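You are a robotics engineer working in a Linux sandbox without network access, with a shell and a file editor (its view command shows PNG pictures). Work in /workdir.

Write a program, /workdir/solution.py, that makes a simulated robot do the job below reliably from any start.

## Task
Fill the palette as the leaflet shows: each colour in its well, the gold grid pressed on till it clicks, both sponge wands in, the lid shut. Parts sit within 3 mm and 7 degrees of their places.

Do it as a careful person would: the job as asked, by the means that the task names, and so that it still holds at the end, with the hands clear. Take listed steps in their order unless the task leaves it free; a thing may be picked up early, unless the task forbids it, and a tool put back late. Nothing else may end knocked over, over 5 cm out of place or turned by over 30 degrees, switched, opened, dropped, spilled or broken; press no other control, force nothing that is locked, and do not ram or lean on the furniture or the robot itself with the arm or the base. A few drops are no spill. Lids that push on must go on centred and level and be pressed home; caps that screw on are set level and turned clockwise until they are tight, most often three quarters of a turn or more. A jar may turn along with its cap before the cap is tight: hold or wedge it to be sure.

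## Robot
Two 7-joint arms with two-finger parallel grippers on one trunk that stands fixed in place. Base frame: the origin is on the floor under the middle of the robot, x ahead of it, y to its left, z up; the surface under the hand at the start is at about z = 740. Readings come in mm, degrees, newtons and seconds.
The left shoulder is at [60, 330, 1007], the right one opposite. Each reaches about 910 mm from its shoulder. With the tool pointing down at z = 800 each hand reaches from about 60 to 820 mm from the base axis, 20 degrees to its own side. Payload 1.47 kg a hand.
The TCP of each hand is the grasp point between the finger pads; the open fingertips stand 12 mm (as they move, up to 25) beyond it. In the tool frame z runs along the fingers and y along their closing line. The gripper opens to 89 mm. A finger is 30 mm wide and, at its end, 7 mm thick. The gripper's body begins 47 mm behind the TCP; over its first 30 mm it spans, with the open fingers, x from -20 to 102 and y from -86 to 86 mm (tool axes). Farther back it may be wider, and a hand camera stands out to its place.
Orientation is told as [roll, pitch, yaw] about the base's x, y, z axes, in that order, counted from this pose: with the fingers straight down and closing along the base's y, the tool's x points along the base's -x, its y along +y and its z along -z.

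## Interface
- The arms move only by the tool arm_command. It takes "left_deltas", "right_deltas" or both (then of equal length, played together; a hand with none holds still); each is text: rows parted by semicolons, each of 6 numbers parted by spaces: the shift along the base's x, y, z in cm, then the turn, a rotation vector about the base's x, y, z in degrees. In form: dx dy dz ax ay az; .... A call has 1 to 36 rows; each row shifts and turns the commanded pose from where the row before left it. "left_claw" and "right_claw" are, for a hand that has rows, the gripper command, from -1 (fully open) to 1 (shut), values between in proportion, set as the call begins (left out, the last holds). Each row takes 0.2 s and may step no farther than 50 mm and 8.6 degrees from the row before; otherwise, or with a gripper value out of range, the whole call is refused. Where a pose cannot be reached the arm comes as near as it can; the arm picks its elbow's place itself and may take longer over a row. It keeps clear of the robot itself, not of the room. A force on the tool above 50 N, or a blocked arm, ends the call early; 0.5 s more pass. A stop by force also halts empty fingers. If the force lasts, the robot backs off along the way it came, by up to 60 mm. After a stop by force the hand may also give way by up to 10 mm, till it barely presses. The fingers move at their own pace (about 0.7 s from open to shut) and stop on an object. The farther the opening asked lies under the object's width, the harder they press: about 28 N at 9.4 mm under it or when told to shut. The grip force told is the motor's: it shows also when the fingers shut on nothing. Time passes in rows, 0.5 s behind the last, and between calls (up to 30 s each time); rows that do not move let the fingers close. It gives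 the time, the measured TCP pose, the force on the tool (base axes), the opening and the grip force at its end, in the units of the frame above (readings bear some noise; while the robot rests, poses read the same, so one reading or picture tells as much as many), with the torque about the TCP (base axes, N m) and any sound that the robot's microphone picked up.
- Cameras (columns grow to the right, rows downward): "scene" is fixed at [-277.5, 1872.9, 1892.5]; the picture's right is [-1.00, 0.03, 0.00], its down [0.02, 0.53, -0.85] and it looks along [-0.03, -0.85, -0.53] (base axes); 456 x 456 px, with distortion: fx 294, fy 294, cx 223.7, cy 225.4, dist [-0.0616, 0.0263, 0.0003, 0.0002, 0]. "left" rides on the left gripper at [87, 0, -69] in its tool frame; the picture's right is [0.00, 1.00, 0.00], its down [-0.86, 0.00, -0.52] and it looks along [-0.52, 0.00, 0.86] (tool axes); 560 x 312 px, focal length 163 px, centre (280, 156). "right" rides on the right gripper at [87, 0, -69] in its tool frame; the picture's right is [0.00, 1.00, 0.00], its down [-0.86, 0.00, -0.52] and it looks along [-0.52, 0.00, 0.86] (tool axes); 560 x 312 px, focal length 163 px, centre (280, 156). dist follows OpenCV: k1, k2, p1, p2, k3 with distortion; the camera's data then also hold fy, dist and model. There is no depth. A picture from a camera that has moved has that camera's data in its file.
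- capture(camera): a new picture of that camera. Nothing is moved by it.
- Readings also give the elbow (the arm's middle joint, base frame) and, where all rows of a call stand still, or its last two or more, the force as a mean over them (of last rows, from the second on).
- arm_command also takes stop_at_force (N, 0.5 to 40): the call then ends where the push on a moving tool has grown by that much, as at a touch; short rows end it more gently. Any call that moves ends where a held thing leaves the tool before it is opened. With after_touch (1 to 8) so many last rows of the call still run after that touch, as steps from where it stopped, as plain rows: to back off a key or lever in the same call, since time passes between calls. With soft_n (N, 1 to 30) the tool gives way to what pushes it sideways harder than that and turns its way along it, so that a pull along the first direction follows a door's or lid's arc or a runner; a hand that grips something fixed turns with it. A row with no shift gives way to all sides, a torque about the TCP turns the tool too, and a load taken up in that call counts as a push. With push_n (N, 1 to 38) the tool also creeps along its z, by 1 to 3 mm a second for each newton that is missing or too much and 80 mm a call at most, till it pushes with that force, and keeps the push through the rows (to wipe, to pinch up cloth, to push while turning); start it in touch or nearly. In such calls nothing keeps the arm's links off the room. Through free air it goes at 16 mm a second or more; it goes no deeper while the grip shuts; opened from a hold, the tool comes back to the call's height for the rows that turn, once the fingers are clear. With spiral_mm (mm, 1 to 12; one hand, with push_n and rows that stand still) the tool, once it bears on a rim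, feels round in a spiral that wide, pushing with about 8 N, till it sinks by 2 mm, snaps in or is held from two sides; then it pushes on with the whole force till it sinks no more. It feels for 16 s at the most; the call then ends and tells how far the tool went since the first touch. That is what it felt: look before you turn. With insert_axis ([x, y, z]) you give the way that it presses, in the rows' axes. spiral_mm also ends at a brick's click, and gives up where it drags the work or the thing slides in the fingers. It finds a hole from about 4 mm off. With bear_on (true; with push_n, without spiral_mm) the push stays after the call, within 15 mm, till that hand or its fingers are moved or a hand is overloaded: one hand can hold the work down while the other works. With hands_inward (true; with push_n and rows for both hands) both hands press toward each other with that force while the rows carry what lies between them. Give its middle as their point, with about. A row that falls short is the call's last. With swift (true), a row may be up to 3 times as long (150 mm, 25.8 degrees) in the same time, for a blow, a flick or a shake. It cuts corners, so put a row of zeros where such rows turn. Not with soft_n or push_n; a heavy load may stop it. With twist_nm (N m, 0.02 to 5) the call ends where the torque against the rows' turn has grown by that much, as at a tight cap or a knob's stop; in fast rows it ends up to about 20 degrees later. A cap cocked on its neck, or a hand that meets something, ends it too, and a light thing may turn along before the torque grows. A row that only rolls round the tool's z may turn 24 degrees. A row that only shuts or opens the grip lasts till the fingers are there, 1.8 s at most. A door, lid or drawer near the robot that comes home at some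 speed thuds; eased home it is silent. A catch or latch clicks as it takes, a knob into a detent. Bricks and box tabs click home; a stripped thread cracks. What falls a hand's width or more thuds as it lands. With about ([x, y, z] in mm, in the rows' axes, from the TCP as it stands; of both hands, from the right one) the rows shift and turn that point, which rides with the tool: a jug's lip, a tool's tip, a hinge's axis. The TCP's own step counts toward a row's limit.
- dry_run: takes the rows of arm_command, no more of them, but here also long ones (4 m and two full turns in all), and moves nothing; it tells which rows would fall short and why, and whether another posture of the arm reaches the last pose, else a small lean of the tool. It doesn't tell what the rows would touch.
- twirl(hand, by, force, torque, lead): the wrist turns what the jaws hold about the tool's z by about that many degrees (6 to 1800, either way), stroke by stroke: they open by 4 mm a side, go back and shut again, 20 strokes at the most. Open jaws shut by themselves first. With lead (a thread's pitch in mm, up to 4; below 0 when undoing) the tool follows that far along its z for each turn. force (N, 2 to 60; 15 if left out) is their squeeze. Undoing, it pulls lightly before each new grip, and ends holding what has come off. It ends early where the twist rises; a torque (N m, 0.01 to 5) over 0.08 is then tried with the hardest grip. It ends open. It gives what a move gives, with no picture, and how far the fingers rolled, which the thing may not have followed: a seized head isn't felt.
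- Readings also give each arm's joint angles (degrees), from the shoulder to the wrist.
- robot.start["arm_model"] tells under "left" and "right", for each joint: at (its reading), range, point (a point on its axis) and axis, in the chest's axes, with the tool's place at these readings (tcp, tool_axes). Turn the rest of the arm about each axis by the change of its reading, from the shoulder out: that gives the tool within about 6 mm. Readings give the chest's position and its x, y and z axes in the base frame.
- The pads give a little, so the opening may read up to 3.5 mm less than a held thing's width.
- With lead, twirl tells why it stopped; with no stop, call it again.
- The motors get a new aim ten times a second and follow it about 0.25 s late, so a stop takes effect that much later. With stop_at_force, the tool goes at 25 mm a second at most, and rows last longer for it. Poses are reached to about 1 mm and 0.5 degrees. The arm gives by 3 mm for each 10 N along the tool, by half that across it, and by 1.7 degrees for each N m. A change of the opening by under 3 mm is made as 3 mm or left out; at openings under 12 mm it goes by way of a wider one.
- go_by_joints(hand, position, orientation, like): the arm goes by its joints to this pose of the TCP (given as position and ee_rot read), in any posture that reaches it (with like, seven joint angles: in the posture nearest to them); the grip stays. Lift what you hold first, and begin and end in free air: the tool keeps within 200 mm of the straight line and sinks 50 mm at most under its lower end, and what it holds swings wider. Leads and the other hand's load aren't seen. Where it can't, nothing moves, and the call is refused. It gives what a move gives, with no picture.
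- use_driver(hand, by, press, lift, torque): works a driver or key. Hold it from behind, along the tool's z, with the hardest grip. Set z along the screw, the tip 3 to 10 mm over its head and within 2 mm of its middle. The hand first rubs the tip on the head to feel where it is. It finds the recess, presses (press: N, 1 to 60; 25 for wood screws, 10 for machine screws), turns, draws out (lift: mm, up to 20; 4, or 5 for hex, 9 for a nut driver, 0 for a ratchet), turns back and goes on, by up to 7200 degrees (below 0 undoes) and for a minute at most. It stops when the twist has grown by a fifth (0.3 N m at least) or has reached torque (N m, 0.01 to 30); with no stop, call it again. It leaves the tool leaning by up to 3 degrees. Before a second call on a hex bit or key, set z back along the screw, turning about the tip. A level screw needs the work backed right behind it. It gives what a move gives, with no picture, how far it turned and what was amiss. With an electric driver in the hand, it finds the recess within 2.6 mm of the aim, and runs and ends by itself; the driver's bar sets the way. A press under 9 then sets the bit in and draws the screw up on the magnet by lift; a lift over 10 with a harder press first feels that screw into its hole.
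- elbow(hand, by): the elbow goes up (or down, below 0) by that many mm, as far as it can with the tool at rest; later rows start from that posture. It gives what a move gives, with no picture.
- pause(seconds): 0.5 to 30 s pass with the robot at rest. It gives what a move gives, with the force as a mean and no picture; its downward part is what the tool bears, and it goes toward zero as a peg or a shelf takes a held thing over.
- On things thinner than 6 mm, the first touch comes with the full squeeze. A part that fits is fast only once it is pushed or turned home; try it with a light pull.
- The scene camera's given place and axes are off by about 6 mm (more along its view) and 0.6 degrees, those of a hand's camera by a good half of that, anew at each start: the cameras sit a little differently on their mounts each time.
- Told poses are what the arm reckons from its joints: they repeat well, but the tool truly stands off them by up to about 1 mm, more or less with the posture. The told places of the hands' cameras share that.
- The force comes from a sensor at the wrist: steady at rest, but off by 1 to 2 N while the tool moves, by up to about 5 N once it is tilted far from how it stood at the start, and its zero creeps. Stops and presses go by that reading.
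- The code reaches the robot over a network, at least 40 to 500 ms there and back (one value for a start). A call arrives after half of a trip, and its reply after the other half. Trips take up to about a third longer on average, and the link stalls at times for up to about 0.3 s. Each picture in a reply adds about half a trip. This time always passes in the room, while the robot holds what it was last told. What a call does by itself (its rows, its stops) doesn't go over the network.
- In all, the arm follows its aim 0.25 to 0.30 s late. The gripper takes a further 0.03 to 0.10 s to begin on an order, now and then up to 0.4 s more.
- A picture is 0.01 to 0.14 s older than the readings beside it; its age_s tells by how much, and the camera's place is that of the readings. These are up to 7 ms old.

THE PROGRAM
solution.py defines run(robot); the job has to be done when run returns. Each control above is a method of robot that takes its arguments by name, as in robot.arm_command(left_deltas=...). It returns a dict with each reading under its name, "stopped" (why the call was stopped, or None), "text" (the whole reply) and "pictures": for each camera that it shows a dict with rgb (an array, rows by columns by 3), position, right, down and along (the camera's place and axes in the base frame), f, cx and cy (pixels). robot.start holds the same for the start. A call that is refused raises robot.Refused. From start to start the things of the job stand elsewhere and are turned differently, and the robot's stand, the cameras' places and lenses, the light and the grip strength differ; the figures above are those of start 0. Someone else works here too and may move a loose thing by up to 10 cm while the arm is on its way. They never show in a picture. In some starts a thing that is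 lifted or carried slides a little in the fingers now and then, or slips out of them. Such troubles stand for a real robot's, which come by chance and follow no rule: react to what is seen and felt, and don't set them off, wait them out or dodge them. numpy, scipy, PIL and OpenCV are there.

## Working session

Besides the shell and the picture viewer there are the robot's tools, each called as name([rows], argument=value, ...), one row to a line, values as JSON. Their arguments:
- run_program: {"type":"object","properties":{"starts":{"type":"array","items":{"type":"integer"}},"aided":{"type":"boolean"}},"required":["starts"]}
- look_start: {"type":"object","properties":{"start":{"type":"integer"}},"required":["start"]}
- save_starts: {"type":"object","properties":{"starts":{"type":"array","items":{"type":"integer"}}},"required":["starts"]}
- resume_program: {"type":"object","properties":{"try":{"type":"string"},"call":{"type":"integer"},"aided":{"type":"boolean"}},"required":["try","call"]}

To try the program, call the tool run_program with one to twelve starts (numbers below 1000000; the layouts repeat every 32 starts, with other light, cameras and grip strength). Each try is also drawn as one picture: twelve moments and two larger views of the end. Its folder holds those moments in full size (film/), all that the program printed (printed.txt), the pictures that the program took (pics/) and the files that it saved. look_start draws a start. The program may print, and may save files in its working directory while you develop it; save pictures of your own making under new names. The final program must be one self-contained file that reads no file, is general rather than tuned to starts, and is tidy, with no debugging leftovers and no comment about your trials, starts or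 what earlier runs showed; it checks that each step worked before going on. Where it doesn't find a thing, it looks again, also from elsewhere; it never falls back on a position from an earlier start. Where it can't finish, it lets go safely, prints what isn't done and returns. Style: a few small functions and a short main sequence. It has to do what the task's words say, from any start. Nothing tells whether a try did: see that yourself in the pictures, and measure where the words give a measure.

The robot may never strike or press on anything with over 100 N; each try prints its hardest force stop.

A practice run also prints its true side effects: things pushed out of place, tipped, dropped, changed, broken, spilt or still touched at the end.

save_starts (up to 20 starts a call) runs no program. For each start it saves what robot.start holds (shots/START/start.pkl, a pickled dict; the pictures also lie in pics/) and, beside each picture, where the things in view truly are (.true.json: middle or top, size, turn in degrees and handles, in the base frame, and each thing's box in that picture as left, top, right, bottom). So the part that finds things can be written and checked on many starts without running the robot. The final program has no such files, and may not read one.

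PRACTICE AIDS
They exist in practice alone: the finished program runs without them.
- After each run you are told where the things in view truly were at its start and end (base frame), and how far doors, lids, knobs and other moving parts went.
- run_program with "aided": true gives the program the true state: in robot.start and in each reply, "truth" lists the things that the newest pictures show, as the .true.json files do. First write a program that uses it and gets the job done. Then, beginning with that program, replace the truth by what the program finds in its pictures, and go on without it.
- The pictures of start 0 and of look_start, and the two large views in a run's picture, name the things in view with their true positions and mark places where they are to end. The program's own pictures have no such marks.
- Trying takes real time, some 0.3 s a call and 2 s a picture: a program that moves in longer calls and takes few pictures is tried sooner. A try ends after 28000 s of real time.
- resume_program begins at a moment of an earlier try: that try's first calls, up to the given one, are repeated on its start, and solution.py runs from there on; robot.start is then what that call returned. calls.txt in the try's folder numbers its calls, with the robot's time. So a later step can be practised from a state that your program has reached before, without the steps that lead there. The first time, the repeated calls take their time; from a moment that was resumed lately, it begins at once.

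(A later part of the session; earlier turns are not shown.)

run_program(starts=[2322,2323,2324,2325,2326,2327,2328,2329,2330,2331,2332,2333])

```text
start 2322: the program ran to its end; ended at 638 s after 360 calls; force stops 0; side effects: none; picture: runs/059_start2322/film.png
truly, at the start (base frame, mm): cream colour pan middle [521.0, -255.0, 744.0], turned -43.0 degrees; yellow colour pan middle [443.0, -307.0, 744.0], turned 84.0 degrees; orange colour pan middle [458.0, -387.0, 744.0], turned 144.0 degrees; pink colour pan middle [409.0, 120.0, 744.0], turned 15.0 degrees; red colour pan middle [705.0, -71.0, 744.0], turned 14.0 degrees; brown colour pan middle [330.0, -16.0, 744.0], turned 87.0 degrees; green colour pan middle [390.0, -365.0, 744.0], turned 103.0 degrees; blue colour pan middle [345.0, -99.0, 744.0], turned -114.0 degrees; purple colour pan middle [481.0, 78.0, 744.0], turned -160.0 degrees; sponge wand middle [603.0, -313.0, 755.0], turned -157.0 degrees; sponge wand middle [644.0, -296.0, 755.0], turned -157.0 degrees; gold grid middle [613.0, 160.0, 744.0], turned 55.0 degrees; palette lid middle [631.0, -70.0, 839.0], turned to 112.0 degrees (shut 0.0, open 112.0); palette case middle [522.0, -70.0, 754.0], turned -90.0 degrees; leaflet middle [864.0, -27.0, 873.0], turned -92.0 degrees; serum bottle middle [476.0, 300.0, 778.0], turned -84.0 degrees
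truly, at the end (base frame, mm): cream colour pan middle [575.0, -31.0, 752.0], turned 0.0 degrees; yellow colour pan middle [575.0, -69.0, 752.0], turned 180.0 degrees; orange colour pan middle [575.0, -107.0, 752.0], turned -180.0 degrees; pink colour pan middle [537.0, -31.0, 752.0], turned 0.0 degrees; red colour pan middle [537.0, -69.0, 752.0], turned 90.0 degrees; brown colour pan middle [537.0, -108.0, 752.0], turned 90.0 degrees; green colour pan middle [499.0, -31.0, 752.0], turned -180.0 degrees; blue colour pan middle [499.0, -69.0, 752.0], turned -90.0 degrees; purple colour pan middle [498.0, -108.0, 752.0], turned -180.0 degrees; sponge wand middle [451.0, -69.0, 754.0], turned 180.0 degrees; sponge wand middle [466.0, -69.0, 754.0], turned -180.0 degrees; gold grid middle [537.0, -69.0, 756.0], turned 90.0 degrees; palette lid middle [519.0, -69.0, 762.0], turned to -0.0 degrees (shut 0.0, open 112.0); palette case middle [523.0, -69.0, 754.0], turned -90.0 degrees; balm stick middle [346.0, 300.0, 771.0], turned -84.0 degrees; gift tray middle [476.0, 460.0, 758.0], turned -90.0 degrees
truly, parts that move: palette lid turns from 0 (shut) to 112 (open) degrees: 112 at the start, -0 to 112 on the way, -0 at the end
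the fingers missed the orange pan

start 2323: the program ran to its end; ended at 594 s after 306 calls; force stops 0; side effects: none; picture: runs/059_start2323/film.png
truly, at the start (base frame, mm): cream colour pan middle [636.0, -192.0, 744.0], turned -51.0 degrees; yellow colour pan middle [491.0, -218.0, 744.0], turned 81.0 degrees; orange colour pan middle [385.0, -305.0, 744.0], turned 35.0 degrees; pink colour pan middle [357.0, 16.0, 744.0], turned 151.0 degrees; red colour pan middle [363.0, -78.0, 744.0], turned -38.0 degrees; brown colour pan middle [401.0, 146.0, 744.0], turned -167.0 degrees; green colour pan middle [362.0, -248.0, 744.0], turned 89.0 degrees; blue colour pan middle [689.0, 52.0, 744.0], turned 92.0 degrees; purple colour pan middle [411.0, 200.0, 744.0], turned -163.0 degrees; sponge wand middle [590.0, -272.0, 755.0], turned 154.0 degrees; sponge wand middle [630.0, -292.0, 755.0], turned 154.0 degrees; gold grid middle [621.0, 169.0, 744.0], turned 32.0 degrees; applicator rest middle [609.0, -281.0, 748.0], turned -116.0 degrees; palette lid middle [631.0, -70.0, 839.0], turned to 112.0 degrees (shut 0.0, open 112.0); palette case middle [522.0, -70.0, 754.0], turned -90.0 degrees; balm stick middle [346.0, 300.0, 771.0], turned -84.0 degrees
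truly, at the end (base frame, mm): cream colour pan middle [574.0, -31.0, 752.0], turned -90.0 degrees; yellow colour pan middle [574.0, -70.0, 752.0], turned 90.0 degrees; orange colour pan middle [575.0, -107.0, 752.0], turned 90.0 degrees; pink colour pan middle [537.0, -31.0, 752.0], turned -180.0 degrees; red colour pan middle [537.0, -69.0, 752.0], turned 0.0 degrees; brown colour pan middle [537.0, -108.0, 752.0], turned -90.0 degrees; green colour pan middle [498.0, -32.0, 752.0], turned 90.0 degrees; blue colour pan middle [499.0, -69.0, 752.0], turned 0.0 degrees; purple colour pan middle [499.0, -108.0, 752.0], turned 90.0 degrees; sponge wand middle [451.0, -70.0, 754.0], turned 0.0 degrees; sponge wand middle [466.0, -70.0, 754.0], turned -180.0 degrees; gold grid middle [536.0, -70.0, 756.0], turned 0.0 degrees; palette lid middle [519.0, -70.0, 762.0], turned to -0.0 degrees (shut 0.0, open 112.0); palette case middle [523.0, -70.0, 754.0], turned -90.0 degrees; applicator rest middle [609.0, -281.0, 748.0], turned -116.0 degrees; balm stick middle [346.0, 300.0, 771.0], turned -84.0 degrees
truly, parts that move: palette lid turns from 0 (shut) to 112 (open) degrees: 112 at the start, -0 to 112 on the way, -0 at the end

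start 2324: the program ran to its end; ended at 570 s after 337 calls; force stops 0; side effects: none; picture: runs/059_start2324/film.png
truly, at the start (base frame, mm): cream colour pan middle [550.0, 174.0, 744.0], turned -145.0 degrees; yellow colour pan middle [401.0, -163.0, 744.0], turned -160.0 degrees; orange colour pan middle [444.0, 106.0, 744.0], turned -26.0 degrees; pink colour pan middle [565.0, 66.0, 744.0], turned 157.0 degrees; red colour pan middle [403.0, -258.0, 744.0], turned -56.0 degrees; brown colour pan middle [668.0, 198.0, 744.0], turned -88.0 degrees; green colour pan middle [774.0, -112.0, 744.0], turned -176.0 degrees; blue colour pan middle [589.0, -253.0, 744.0], turned 83.0 degrees; purple colour pan middle [394.0, -11.0, 744.0], turned 74.0 degrees; sponge wand middle [657.0, -338.0, 755.0], turned 146.0 degrees; sponge wand middle [694.0, -362.0, 755.0], turned 146.0 degrees; gold grid middle [688.0, 73.0, 744.0], turned 85.0 degrees; toner bottle middle [671.0, 250.0, 785.0], turned -84.0 degrees; soap carton middle [596.0, 250.0, 765.0], turned -84.0 degrees; serum bottle middle [526.0, 250.0, 778.0], turned -84.0 degrees; applicator rest middle [675.0, -350.0, 748.0], turned -124.0 degrees
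truly, at the end (base frame, mm): cream colour pan middle [625.0, -81.0, 752.0], turned 90.0 degrees; yellow colour pan middle [625.0, -119.0, 752.0], turned -90.0 degrees; orange colour pan middle [625.0, -157.0, 752.0], turned 0.0 degrees; pink colour pan middle [587.0, -81.0, 752.0], turned -180.0 degrees; red colour pan middle [587.0, -119.0, 752.0], turned 0.0 degrees; brown colour pan middle [586.0, -157.0, 752.0], turned -90.0 degrees; green colour pan middle [549.0, -82.0, 752.0], turned 90.0 degrees; blue colour pan middle [549.0, -119.0, 752.0], turned 90.0 degrees; purple colour pan middle [549.0, -158.0, 752.0], turned 90.0 degrees; sponge wand middle [501.0, -119.0, 754.0], turned 180.0 degrees; sponge wand middle [516.0, -119.0, 754.0], turned 180.0 degrees; gold grid middle [587.0, -119.0, 756.0], turned 90.0 degrees; palette lid middle [569.0, -119.0, 762.0], turned to -0.0 degrees (shut 0.0, open 112.0); palette case middle [573.0, -119.0, 754.0], turned -90.0 degrees; applicator rest middle [675.0, -350.0, 748.0], turned -124.0 degrees; leaflet middle [919.0, -121.0, 873.0], turned -91.0 degrees
truly, parts that move: palette lid turns from 0 (shut) to 112 (open) degrees: 112 at the start, -0 to 112 on the way, -0 at the end

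start 2325: the program ran to its end; ended at 922 s after 439 calls; force stops 0; side effects: none; picture: runs/059_start2325/film.png
truly, at the start (base frame, mm): cream colour pan middle [342.0, -16.0, 744.0], turned -98.0 degrees; yellow colour pan middle [441.0, -221.0, 744.0], turned 10.0 degrees; orange colour pan middle [711.0, -120.0, 744.0], turned -4.0 degrees; pink colour pan middle [363.0, -86.0, 744.0], turned 99.0 degrees; red colour pan middle [413.0, -346.0, 744.0], turned -153.0 degrees; brown colour pan middle [680.0, 46.0, 744.0], turned -43.0 degrees; green colour pan middle [367.0, -296.0, 744.0], turned -5.0 degrees; blue colour pan middle [526.0, -251.0, 744.0], turned 0.0 degrees; purple colour pan middle [657.0, -83.0, 744.0], turned 20.0 degrees; sponge wand middle [593.0, -264.0, 755.0], turned -162.0 degrees; sponge wand middle [635.0, -250.0, 755.0], turned -162.0 degrees; gold grid middle [669.0, 177.0, 744.0], turned 91.0 degrees; palette lid middle [631.0, -70.0, 839.0], turned to 112.0 degrees (shut 0.0, open 112.0); palette case middle [522.0, -70.0, 754.0], turned -90.0 degrees; serum bottle middle [476.0, 300.0, 778.0], turned -84.0 degrees; applicator rest middle [613.0, -257.0, 748.0], turned -72.0 degrees
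truly, at the end (base frame, mm): cream colour pan middle [575.0, -31.0, 752.0], turned -90.0 degrees; yellow colour pan middle [575.0, -69.0, 752.0], turned 90.0 degrees; orange colour pan middle [575.0, -107.0, 752.0], turned 0.0 degrees; pink colour pan middle [536.0, -31.0, 752.0], turned 90.0 degrees; red colour pan middle [537.0, -70.0, 752.0], turned -90.0 degrees; brown colour pan middle [536.0, -108.0, 752.0], turned 0.0 degrees; green colour pan middle [498.0, -31.0, 752.0], turned 0.0 degrees; blue colour pan middle [499.0, -69.0, 752.0], turned 0.0 degrees; purple colour pan middle [498.0, -108.0, 752.0], turned 0.0 degrees; sponge wand middle [451.0, -70.0, 754.0], turned 180.0 degrees; sponge wand middle [466.0, -69.0, 754.0], turned 180.0 degrees; gold grid middle [537.0, -69.0, 756.0], turned 90.0 degrees; palette lid middle [519.0, -69.0, 762.0], turned to -0.0 degrees (shut 0.0, open 112.0); palette case middle [523.0, -69.0, 754.0], turned -90.0 degrees; applicator rest middle [613.0, -257.0, 748.0], turned -72.0 degrees; balm stick middle [346.0, 300.0, 771.0], turned -84.0 degrees
truly, parts that move: palette lid turns from 0 (shut) to 112 (open) degrees: 112 at the start, -0 to 112 on the way, -0 at the end
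the brown pan has moved in the fingers
the left hand was stopped in row 11 (left hand): the held thing left the tool
the right hand was stopped in row 3 (right hand): the held thing left the tool

start 2326: the program ran to its end; ended at 655 s after 331 calls; force stops 0; side effects: none; picture: runs/059_start2326/film.png
truly, at the start (base frame, mm): cream colour pan middle [413.0, -315.0, 744.0], turned 46.0 degrees; yellow colour pan middle [542.0, -348.0, 744.0], turned 134.0 degrees; orange colour pan middle [689.0, -299.0, 744.0], turned -53.0 degrees; pink colour pan middle [463.0, 114.0, 744.0], turned 15.0 degrees; red colour pan middle [379.0, -246.0, 744.0], turned 74.0 degrees; brown colour pan middle [312.0, 233.0, 744.0], turned -128.0 degrees; green colour pan middle [359.0, 79.0, 744.0], turned 168.0 degrees; blue colour pan middle [445.0, 65.0, 744.0], turned 87.0 degrees; purple colour pan middle [558.0, 216.0, 744.0], turned -124.0 degrees; sponge wand middle [642.0, -186.0, 755.0], turned 156.0 degrees; sponge wand middle [682.0, -204.0, 755.0], turned 156.0 degrees; gold grid middle [599.0, 98.0, 744.0], turned 95.0 degrees; serum bottle middle [476.0, 300.0, 778.0], turned -84.0 degrees; palette lid middle [631.0, -70.0, 839.0], turned to 112.0 degrees (shut 0.0, open 112.0); cream jar middle [411.0, 300.0, 760.0], turned -84.0 degrees; balm stick middle [346.0, 300.0, 771.0], turned -84.0 degrees
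truly, at the end (base frame, mm): cream colour pan middle [574.0, -31.0, 752.0], turned 90.0 degrees; yellow colour pan middle [575.0, -69.0, 752.0], turned -180.0 degrees; orange colour pan middle [575.0, -108.0, 752.0], turned 0.0 degrees; pink colour pan middle [536.0, -31.0, 752.0], turned 90.0 degrees; red colour pan middle [537.0, -69.0, 752.0], turned 90.0 degrees; brown colour pan middle [537.0, -107.0, 752.0], turned 180.0 degrees; green colour pan middle [498.0, -31.0, 752.0], turned -180.0 degrees; blue colour pan middle [499.0, -69.0, 752.0], turned 90.0 degrees; purple colour pan middle [499.0, -108.0, 752.0], turned -179.0 degrees; sponge wand middle [466.0, -70.0, 754.0], turned 0.0 degrees; sponge wand middle [451.0, -69.0, 754.0], turned -180.0 degrees; gold grid middle [537.0, -69.0, 756.0], turned 90.0 degrees; palette lid middle [519.0, -69.0, 762.0], turned to -0.0 degrees (shut 0.0, open 112.0); palette case middle [523.0, -69.0, 754.0], turned -90.0 degrees; applicator rest middle [661.0, -194.0, 748.0], turned -114.0 degrees; balm stick middle [346.0, 300.0, 771.0], turned -84.0 degrees
truly, parts that move: palette lid turns from 0 (shut) to 112 (open) degrees: 112 at the start, -0 to 112 on the way, -0 at the end
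the blue pan has moved in the fingers

start 2327: the program ran to its end; ended at 633 s after 335 calls; force stops 0; side effects: none; picture: runs/059_start2327/film.png
truly, at the start (base frame, mm): cream colour pan middle [425.0, 76.0, 744.0], turned 49.0 degrees; yellow colour pan middle [439.0, -21.0, 744.0], turned -113.0 degrees; orange colour pan middle [408.0, -246.0, 744.0], turned -61.0 degrees; pink colour pan middle [543.0, -243.0, 744.0], turned -62.0 degrees; red colour pan middle [580.0, -300.0, 744.0], turned 18.0 degrees; brown colour pan middle [713.0, -6.0, 744.0], turned -2.0 degrees; green colour pan middle [777.0, -256.0, 744.0], turned -135.0 degrees; blue colour pan middle [488.0, -80.0, 744.0], turned -46.0 degrees; purple colour pan middle [461.0, -181.0, 744.0], turned 57.0 degrees; sponge wand middle [663.0, -331.0, 755.0], turned -175.0 degrees; sponge wand middle [707.0, -327.0, 755.0], turned -175.0 degrees; gold grid middle [576.0, 70.0, 744.0], turned 87.0 degrees; balm stick middle [446.0, 250.0, 771.0], turned -84.0 degrees; cream jar middle [511.0, 250.0, 760.0], turned -84.0 degrees; serum bottle middle [576.0, 250.0, 778.0], turned -84.0 degrees; palette case middle [622.0, -120.0, 754.0], turned -90.0 degrees
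truly, at the end (base frame, mm): cream colour pan middle [675.0, -81.0, 752.0], turned 89.0 degrees; yellow colour pan middle [675.0, -119.0, 752.0], turned -90.0 degrees; orange colour pan middle [674.0, -157.0, 752.0], turned 0.0 degrees; pink colour pan middle [637.0, -81.0, 752.0], turned 0.0 degrees; red colour pan middle [637.0, -119.0, 752.0], turned 90.0 degrees; brown colour pan middle [637.0, -157.0, 752.0], turned 0.0 degrees; green colour pan middle [599.0, -81.0, 752.0], turned 0.0 degrees; blue colour pan middle [599.0, -119.0, 752.0], turned 0.0 degrees; purple colour pan middle [599.0, -157.0, 752.0], turned 90.0 degrees; sponge wand middle [551.0, -119.0, 754.0], turned 180.0 degrees; sponge wand middle [567.0, -119.0, 754.0], turned -180.0 degrees; gold grid middle [637.0, -119.0, 756.0], turned 90.0 degrees; palette lid middle [619.0, -119.0, 762.0], turned to -0.0 degrees (shut 0.0, open 112.0); palette case middle [623.0, -119.0, 754.0], turned -90.0 degrees; leaflet middle [915.0, -123.0, 873.0], turned -88.0 degrees; applicator rest middle [684.0, -329.0, 748.0], turned -85.0 degrees
truly, parts that move: palette lid turns from 0 (shut) to 112 (open) degrees: 112 at the start, -0 to 112 on the way, -0 at the end

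start 2328: the program ran to its end; ended at 708 s after 408 calls; force stops 0; side effects: none; picture: runs/059_start2328/film.png
truly, at the start (base frame, mm): cream colour pan middle [687.0, 16.0, 744.0], turned -27.0 degrees; yellow colour pan middle [406.0, 98.0, 744.0], turned 91.0 degrees; orange colour pan middle [664.0, -157.0, 744.0], turned -150.0 degrees; pink colour pan middle [370.0, -89.0, 744.0], turned 104.0 degrees; red colour pan middle [401.0, 33.0, 744.0], turned 162.0 degrees; brown colour pan middle [394.0, 155.0, 744.0], turned -117.0 degrees; green colour pan middle [562.0, -267.0, 744.0], turned 175.0 degrees; blue colour pan middle [679.0, 131.0, 744.0], turned -120.0 degrees; purple colour pan middle [440.0, 239.0, 744.0], turned 42.0 degrees; sponge wand middle [450.0, -272.0, 755.0], turned 141.0 degrees; sponge wand middle [484.0, -300.0, 755.0], turned 141.0 degrees; gold grid middle [563.0, 159.0, 744.0], turned 6.0 degrees; applicator rest middle [467.0, -285.0, 748.0], turned -129.0 degrees; palette case middle [522.0, -70.0, 754.0], turned -90.0 degrees; palette lid middle [631.0, -70.0, 839.0], turned to 112.0 degrees (shut 0.0, open 112.0); balm stick middle [346.0, 300.0, 771.0], turned -84.0 degrees
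truly, at the end (base frame, mm): cream colour pan middle [574.0, -31.0, 752.0], turned 90.0 degrees; yellow colour pan middle [574.0, -69.0, 752.0], turned 90.0 degrees; orange colour pan middle [574.0, -107.0, 752.0], turned -90.0 degrees; pink colour pan middle [536.0, -31.0, 752.0], turned 90.0 degrees; red colour pan middle [537.0, -69.0, 752.0], turned 180.0 degrees; brown colour pan middle [537.0, -107.0, 752.0], turned -90.0 degrees; green colour pan middle [499.0, -32.0, 752.0], turned -180.0 degrees; blue colour pan middle [499.0, -69.0, 752.0], turned 180.0 degrees; purple colour pan middle [499.0, -107.0, 752.0], turned 0.0 degrees; sponge wand middle [466.0, -69.0, 754.0], turned -180.0 degrees; sponge wand middle [451.0, -71.0, 754.0], turned 0.0 degrees; gold grid middle [537.0, -69.0, 756.0], turned 0.0 degrees; palette lid middle [519.0, -69.0, 762.0], turned to -0.0 degrees (shut 0.0, open 112.0); palette case middle [523.0, -69.0, 754.0], turned -90.0 degrees; balm stick middle [346.0, 300.0, 771.0], turned -84.0 degrees; applicator rest middle [468.0, -286.0, 748.0], turned -129.0 degrees
truly, parts that move: palette lid turns from 0 (shut) to 112 (open) degrees: 112 at the start, -0 to 112 on the way, -0 at the end
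the pink pan does not go in

start 2329: the program ran to its end; ended at 558 s after 324 calls; force stops 0; side effects: none; picture: runs/059_start2329/film.png
truly, at the start (base frame, mm): cream colour pan middle [743.0, -179.0, 744.0], turned 171.0 degrees; yellow colour pan middle [399.0, -260.0, 744.0], turned 113.0 degrees; orange colour pan middle [537.0, -232.0, 744.0], turned 97.0 degrees; pink colour pan middle [419.0, -200.0, 744.0], turned -152.0 degrees; red colour pan middle [746.0, -320.0, 744.0], turned -154.0 degrees; brown colour pan middle [432.0, -23.0, 744.0], turned 168.0 degrees; green colour pan middle [543.0, -412.0, 744.0], turned 50.0 degrees; blue colour pan middle [489.0, 157.0, 744.0], turned -85.0 degrees; purple colour pan middle [415.0, -126.0, 744.0], turned -132.0 degrees; sponge wand middle [617.0, -311.0, 755.0], turned 176.0 degrees; sponge wand middle [661.0, -314.0, 755.0], turned 176.0 degrees; gold grid middle [652.0, 118.0, 744.0], turned 108.0 degrees; palette lid middle [681.0, -120.0, 839.0], turned to 112.0 degrees (shut 0.0, open 112.0); palette case middle [572.0, -120.0, 754.0], turned -90.0 degrees; serum bottle middle [526.0, 250.0, 778.0], turned -84.0 degrees; balm stick middle [396.0, 250.0, 771.0], turned -84.0 degrees
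truly, at the end (base frame, mm): cream colour pan middle [624.0, -81.0, 752.0], turned -180.0 degrees; yellow colour pan middle [625.0, -119.0, 752.0], turned -180.0 degrees; orange colour pan middle [625.0, -158.0, 752.0], turned -180.0 degrees; pink colour pan middle [587.0, -82.0, 752.0], turned -90.0 degrees; red colour pan middle [586.0, -119.0, 752.0], turned -90.0 degrees; brown colour pan middle [587.0, -157.0, 752.0], turned 180.0 degrees; green colour pan middle [549.0, -82.0, 752.0], turned 90.0 degrees; blue colour pan middle [549.0, -120.0, 752.0], turned 180.0 degrees; purple colour pan middle [549.0, -158.0, 752.0], turned 180.0 degrees; sponge wand middle [501.0, -121.0, 754.0], turned 180.0 degrees; sponge wand middle [516.0, -120.0, 754.0], turned -180.0 degrees; gold grid middle [587.0, -119.0, 756.0], turned 90.0 degrees; palette lid middle [569.0, -119.0, 762.0], turned to -0.0 degrees (shut 0.0, open 112.0); palette case middle [573.0, -119.0, 754.0], turned -90.0 degrees; applicator rest middle [639.0, -311.0, 748.0], turned -94.0 degrees; leaflet middle [911.0, -131.0, 873.0], turned -93.0 degrees
truly, parts that move: palette lid turns from 0 (shut) to 112 (open) degrees: 112 at the start, -0 to 112 on the way, -0 at the end

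start 2330: the program ran to its end; ended at 550 s after 325 calls; force stops 0; side effects: none; picture: runs/059_start2330/film.png
truly, at the start (base frame, mm): cream colour pan middle [513.0, 60.0, 744.0], turned 161.0 degrees; yellow colour pan middle [439.0, -12.0, 744.0], turned -127.0 degrees; orange colour pan middle [485.0, -270.0, 744.0], turned 177.0 degrees; pink colour pan middle [493.0, -46.0, 744.0], turned -173.0 degrees; red colour pan middle [793.0, -88.0, 744.0], turned 142.0 degrees; brown colour pan middle [657.0, 63.0, 744.0], turned 175.0 degrees; green colour pan middle [469.0, 218.0, 744.0], turned -81.0 degrees; blue colour pan middle [446.0, 47.0, 744.0], turned 154.0 degrees; purple colour pan middle [431.0, 111.0, 744.0], turned 159.0 degrees; sponge wand middle [731.0, -295.0, 755.0], turned -168.0 degrees; sponge wand middle [775.0, -286.0, 755.0], turned -168.0 degrees; gold grid middle [657.0, 172.0, 744.0], turned 6.0 degrees; palette case middle [622.0, -70.0, 754.0], turned -90.0 degrees; palette lid middle [731.0, -70.0, 839.0], turned to 112.0 degrees (shut 0.0, open 112.0); balm stick middle [446.0, 300.0, 771.0], turned -84.0 degrees; cream jar middle [511.0, 300.0, 760.0], turned -84.0 degrees
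truly, at the end (base frame, mm): cream colour pan middle [675.0, -31.0, 752.0], turned -180.0 degrees; yellow colour pan middle [675.0, -69.0, 752.0], turned -90.0 degrees; orange colour pan middle [674.0, -108.0, 752.0], turned 180.0 degrees; pink colour pan middle [637.0, -31.0, 752.0], turned 180.0 degrees; red colour pan middle [637.0, -69.0, 752.0], turned -90.0 degrees; brown colour pan middle [637.0, -108.0, 752.0], turned -180.0 degrees; green colour pan middle [599.0, -31.0, 752.0], turned -180.0 degrees; blue colour pan middle [598.0, -69.0, 752.0], turned 90.0 degrees; purple colour pan middle [598.0, -107.0, 752.0], turned 90.0 degrees; sponge wand middle [551.0, -69.0, 754.0], turned -180.0 degrees; sponge wand middle [566.0, -70.0, 754.0], turned -180.0 degrees; gold grid middle [637.0, -69.0, 756.0], turned 0.0 degrees; palette lid middle [619.0, -69.0, 762.0], turned to -0.0 degrees (shut 0.0, open 112.0); palette case middle [623.0, -69.0, 754.0], turned -90.0 degrees; applicator rest middle [753.0, -290.0, 748.0], turned -77.0 degrees; balm stick middle [446.0, 300.0, 771.0], turned -84.0 degrees
truly, parts that move: palette lid turns from 0 (shut) to 112 (open) degrees: 112 at the start, -0 to 112 on the way, -0 at the end

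start 2331: the program ran to its end; ended at 575 s after 346 calls; force stops 0; side effects: none; picture: runs/059_start2331/film.png
truly, at the start (base frame, mm): cream colour pan middle [335.0, -50.0, 744.0], turned 29.0 degrees; yellow colour pan middle [517.0, 79.0, 744.0], turned -53.0 degrees; orange colour pan middle [334.0, -152.0, 744.0], turned -117.0 degrees; pink colour pan middle [326.0, 166.0, 744.0], turned 154.0 degrees; red colour pan middle [334.0, -311.0, 744.0], turned -24.0 degrees; brown colour pan middle [630.0, 55.0, 744.0], turned 69.0 degrees; green colour pan middle [693.0, -378.0, 744.0], turned 168.0 degrees; blue colour pan middle [673.0, -17.0, 744.0], turned 51.0 degrees; purple colour pan middle [406.0, 112.0, 744.0], turned -171.0 degrees; sponge wand middle [596.0, -223.0, 755.0], turned -172.0 degrees; sponge wand middle [639.0, -217.0, 755.0], turned -172.0 degrees; gold grid middle [614.0, 187.0, 744.0], turned -103.0 degrees; serum bottle middle [476.0, 300.0, 778.0], turned -84.0 degrees; palette lid middle [631.0, -70.0, 839.0], turned to 112.0 degrees (shut 0.0, open 112.0); cream jar middle [411.0, 300.0, 760.0], turned -84.0 degrees; balm stick middle [346.0, 300.0, 771.0], turned -84.0 degrees
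truly, at the end (base frame, mm): cream colour pan middle [575.0, -31.0, 752.0], turned 90.0 degrees; yellow colour pan middle [574.0, -69.0, 752.0], turned 0.0 degrees; orange colour pan middle [575.0, -108.0, 752.0], turned -90.0 degrees; pink colour pan middle [536.0, -31.0, 752.0], turned 180.0 degrees; red colour pan middle [537.0, -70.0, 752.0], turned 0.0 degrees; brown colour pan middle [536.0, -107.0, 752.0], turned 180.0 degrees; green colour pan middle [498.0, -31.0, 752.0], turned -91.0 degrees; blue colour pan middle [498.0, -69.0, 752.0], turned -180.0 degrees; purple colour pan middle [499.0, -107.0, 752.0], turned -180.0 degrees; sponge wand middle [451.0, -69.0, 754.0], turned -180.0 degrees; sponge wand middle [467.0, -70.0, 754.0], turned -180.0 degrees; gold grid middle [537.0, -69.0, 756.0], turned -90.0 degrees; palette lid middle [519.0, -69.0, 762.0], turned to -0.0 degrees (shut 0.0, open 112.0); palette case middle [523.0, -69.0, 754.0], turned -90.0 degrees; applicator rest middle [617.0, -220.0, 748.0], turned -82.0 degrees; balm stick middle [346.0, 300.0, 771.0], turned -84.0 degrees
truly, parts that move: palette lid turns from 0 (shut) to 112 (open) degrees: 112 at the start, -0 to 112 on the way, -0 at the end

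start 2332: the program ran to its end; ended at 627 s after 383 calls; force stops 0; side effects: none; picture: runs/059_start2332/film.png
truly, at the start (base frame, mm): cream colour pan middle [433.0, -23.0, 744.0], turned 8.0 degrees; yellow colour pan middle [728.0, -450.0, 744.0], turned -16.0 degrees; orange colour pan middle [521.0, -277.0, 744.0], turned -124.0 degrees; pink colour pan middle [570.0, 76.0, 744.0], turned -97.0 degrees; red colour pan middle [493.0, -1.0, 744.0], turned -19.0 degrees; brown colour pan middle [564.0, 192.0, 744.0], turned -74.0 degrees; green colour pan middle [635.0, -240.0, 744.0], turned -9.0 degrees; blue colour pan middle [696.0, 179.0, 744.0], turned -78.0 degrees; purple colour pan middle [461.0, -309.0, 744.0], turned 87.0 degrees; sponge wand middle [666.0, -334.0, 755.0], turned 169.0 degrees; sponge wand middle [710.0, -342.0, 755.0], turned 169.0 degrees; gold grid middle [689.0, 64.0, 744.0], turned -99.0 degrees; balm stick middle [446.0, 250.0, 771.0], turned -84.0 degrees; cream jar middle [511.0, 250.0, 760.0], turned -84.0 degrees; serum bottle middle [576.0, 250.0, 778.0], turned -84.0 degrees; soap carton middle [646.0, 250.0, 765.0], turned -84.0 degrees
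truly, at the end (base frame, mm): cream colour pan middle [674.0, -81.0, 752.0], turned 0.0 degrees; yellow colour pan middle [675.0, -119.0, 752.0], turned 90.0 degrees; orange colour pan middle [675.0, -157.0, 752.0], turned -90.0 degrees; pink colour pan middle [636.0, -81.0, 752.0], turned -90.0 degrees; red colour pan middle [637.0, -119.0, 752.0], turned 0.0 degrees; brown colour pan middle [636.0, -158.0, 752.0], turned 0.0 degrees; green colour pan middle [599.0, -81.0, 752.0], turned 90.0 degrees; blue colour pan middle [599.0, -120.0, 752.0], turned -180.0 degrees; purple colour pan middle [599.0, -158.0, 752.0], turned -180.0 degrees; sponge wand middle [551.0, -119.0, 754.0], turned 180.0 degrees; sponge wand middle [566.0, -120.0, 754.0], turned -180.0 degrees; gold grid middle [637.0, -119.0, 756.0], turned -90.0 degrees; palette lid middle [619.0, -119.0, 762.0], turned to -0.0 degrees (shut 0.0, open 112.0); palette case middle [623.0, -119.0, 754.0], turned -90.0 degrees; applicator rest middle [689.0, -338.0, 748.0], turned -101.0 degrees; leaflet middle [953.0, -168.0, 873.0], turned -94.0 degrees
truly, parts that move: palette lid turns from 0 (shut) to 112 (open) degrees: 112 at the start, -0 to 112 on the way, -0 at the end
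the brown pan is not where it was
the right hand was stopped in row 2 (right hand): the held thing left the tool

start 2333: the program ran to its end; ended at 750 s after 371 calls; force stops 0; side effects: none; picture: runs/059_start2333/film.png
truly, at the start (base frame, mm): cream colour pan middle [429.0, -95.0, 744.0], turned 50.0 degrees; yellow colour pan middle [699.0, -189.0, 744.0], turned -117.0 degrees; orange colour pan middle [543.0, -295.0, 744.0], turned -110.0 degrees; pink colour pan middle [389.0, -22.0, 744.0], turned -11.0 degrees; red colour pan middle [456.0, -178.0, 744.0], turned -140.0 degrees; brown colour pan middle [725.0, -99.0, 744.0], turned -153.0 degrees; green colour pan middle [782.0, 34.0, 744.0], turned -117.0 degrees; blue colour pan middle [423.0, 35.0, 744.0], turned 50.0 degrees; purple colour pan middle [431.0, 125.0, 744.0], turned -20.0 degrees; sponge wand middle [625.0, -298.0, 755.0], turned 156.0 degrees; sponge wand middle [665.0, -316.0, 755.0], turned 156.0 degrees; gold grid middle [644.0, 156.0, 744.0], turned -76.0 degrees; balm stick middle [396.0, 300.0, 771.0], turned -84.0 degrees; cream jar middle [461.0, 300.0, 760.0], turned -84.0 degrees; serum bottle middle [526.0, 300.0, 778.0], turned -84.0 degrees; palette case middle [572.0, -70.0, 754.0], turned -90.0 degrees
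truly, at the end (base frame, mm): cream colour pan middle [625.0, -31.0, 752.0], turned 90.0 degrees; yellow colour pan middle [625.0, -69.0, 752.0], turned -90.0 degrees; orange colour pan middle [625.0, -107.0, 752.0], turned -90.0 degrees; pink colour pan middle [587.0, -31.0, 752.0], turned 0.0 degrees; red colour pan middle [587.0, -69.0, 752.0], turned 0.0 degrees; brown colour pan middle [587.0, -107.0, 752.0], turned -90.0 degrees; green colour pan middle [549.0, -31.0, 752.0], turned -90.0 degrees; blue colour pan middle [549.0, -69.0, 752.0], turned 90.0 degrees; purple colour pan middle [549.0, -107.0, 752.0], turned 0.0 degrees; sponge wand middle [501.0, -69.0, 754.0], turned 180.0 degrees; sponge wand middle [516.0, -70.0, 754.0], turned -180.0 degrees; gold grid middle [587.0, -69.0, 756.0], turned -90.0 degrees; palette lid middle [569.0, -69.0, 762.0], turned to -0.0 degrees (shut 0.0, open 112.0); palette case middle [573.0, -69.0, 754.0], turned -90.0 degrees; balm stick middle [396.0, 300.0, 771.0], turned -84.0 degrees; applicator rest middle [645.0, -307.0, 748.0], turned -114.0 degrees
truly, parts that move: palette lid turns from 0 (shut) to 112 (open) degrees: 112 at the start, -0 to 112 on the way, -0 at the end
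```

View /workdir/runs/059_start2325/film.png

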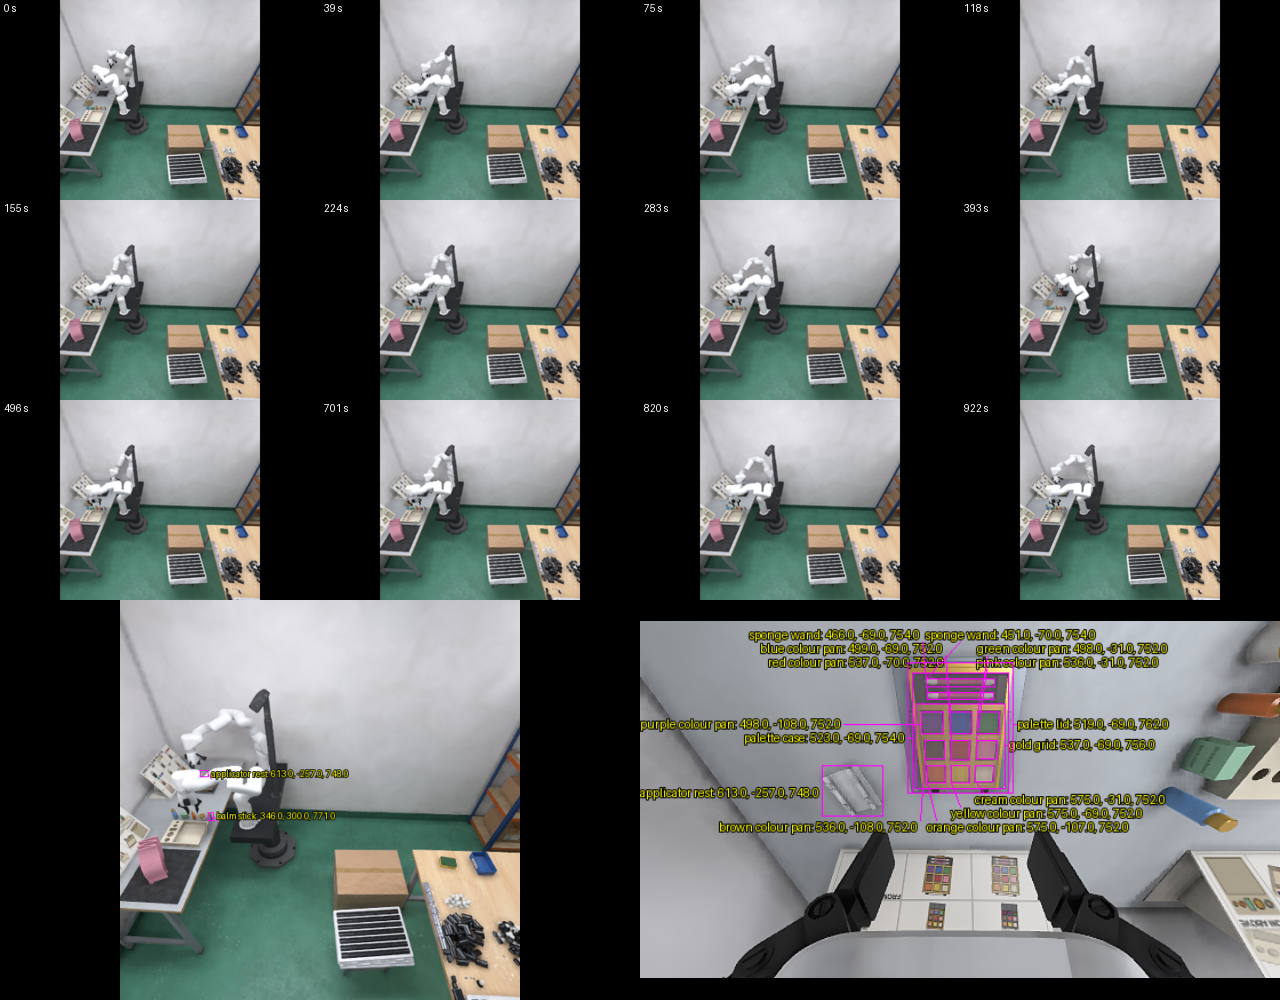

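```bash
cd /workdir && cmp solution.py candidate_v11.py && cmp solution.py runs/059_start2333/solution.py && echo same && grep -l "Not done" runs/059_*/printed.txt; grep -c . runs/059_*/printed.txt; grep -nE "^(import|from) " solution.py
```

```text
same
runs/059_start2322/printed.txt:1
runs/059_start2323/printed.txt:0
runs/059_start2324/printed.txt:0
runs/059_start2325/printed.txt:3
runs/059_start2326/printed.txt:1
runs/059_start2327/printed.txt:0
runs/059_start2328/printed.txt:1
runs/059_start2329/printed.txt:0
runs/059_start2330/printed.txt:0
runs/059_start2331/printed.txt:0
runs/059_start2332/printed.txt:2
runs/059_start2333/printed.txt:0
7:import itertools
8:from contextlib import suppress
9:from functools import partial
10:from typing import NamedTuple
12:import cv2
13:import numpy as np
14:from scipy.ndimage import gaussian_filter1d
15:from scipy.optimize import least_squares
16:from scipy.spatial.transform import Rotation
```

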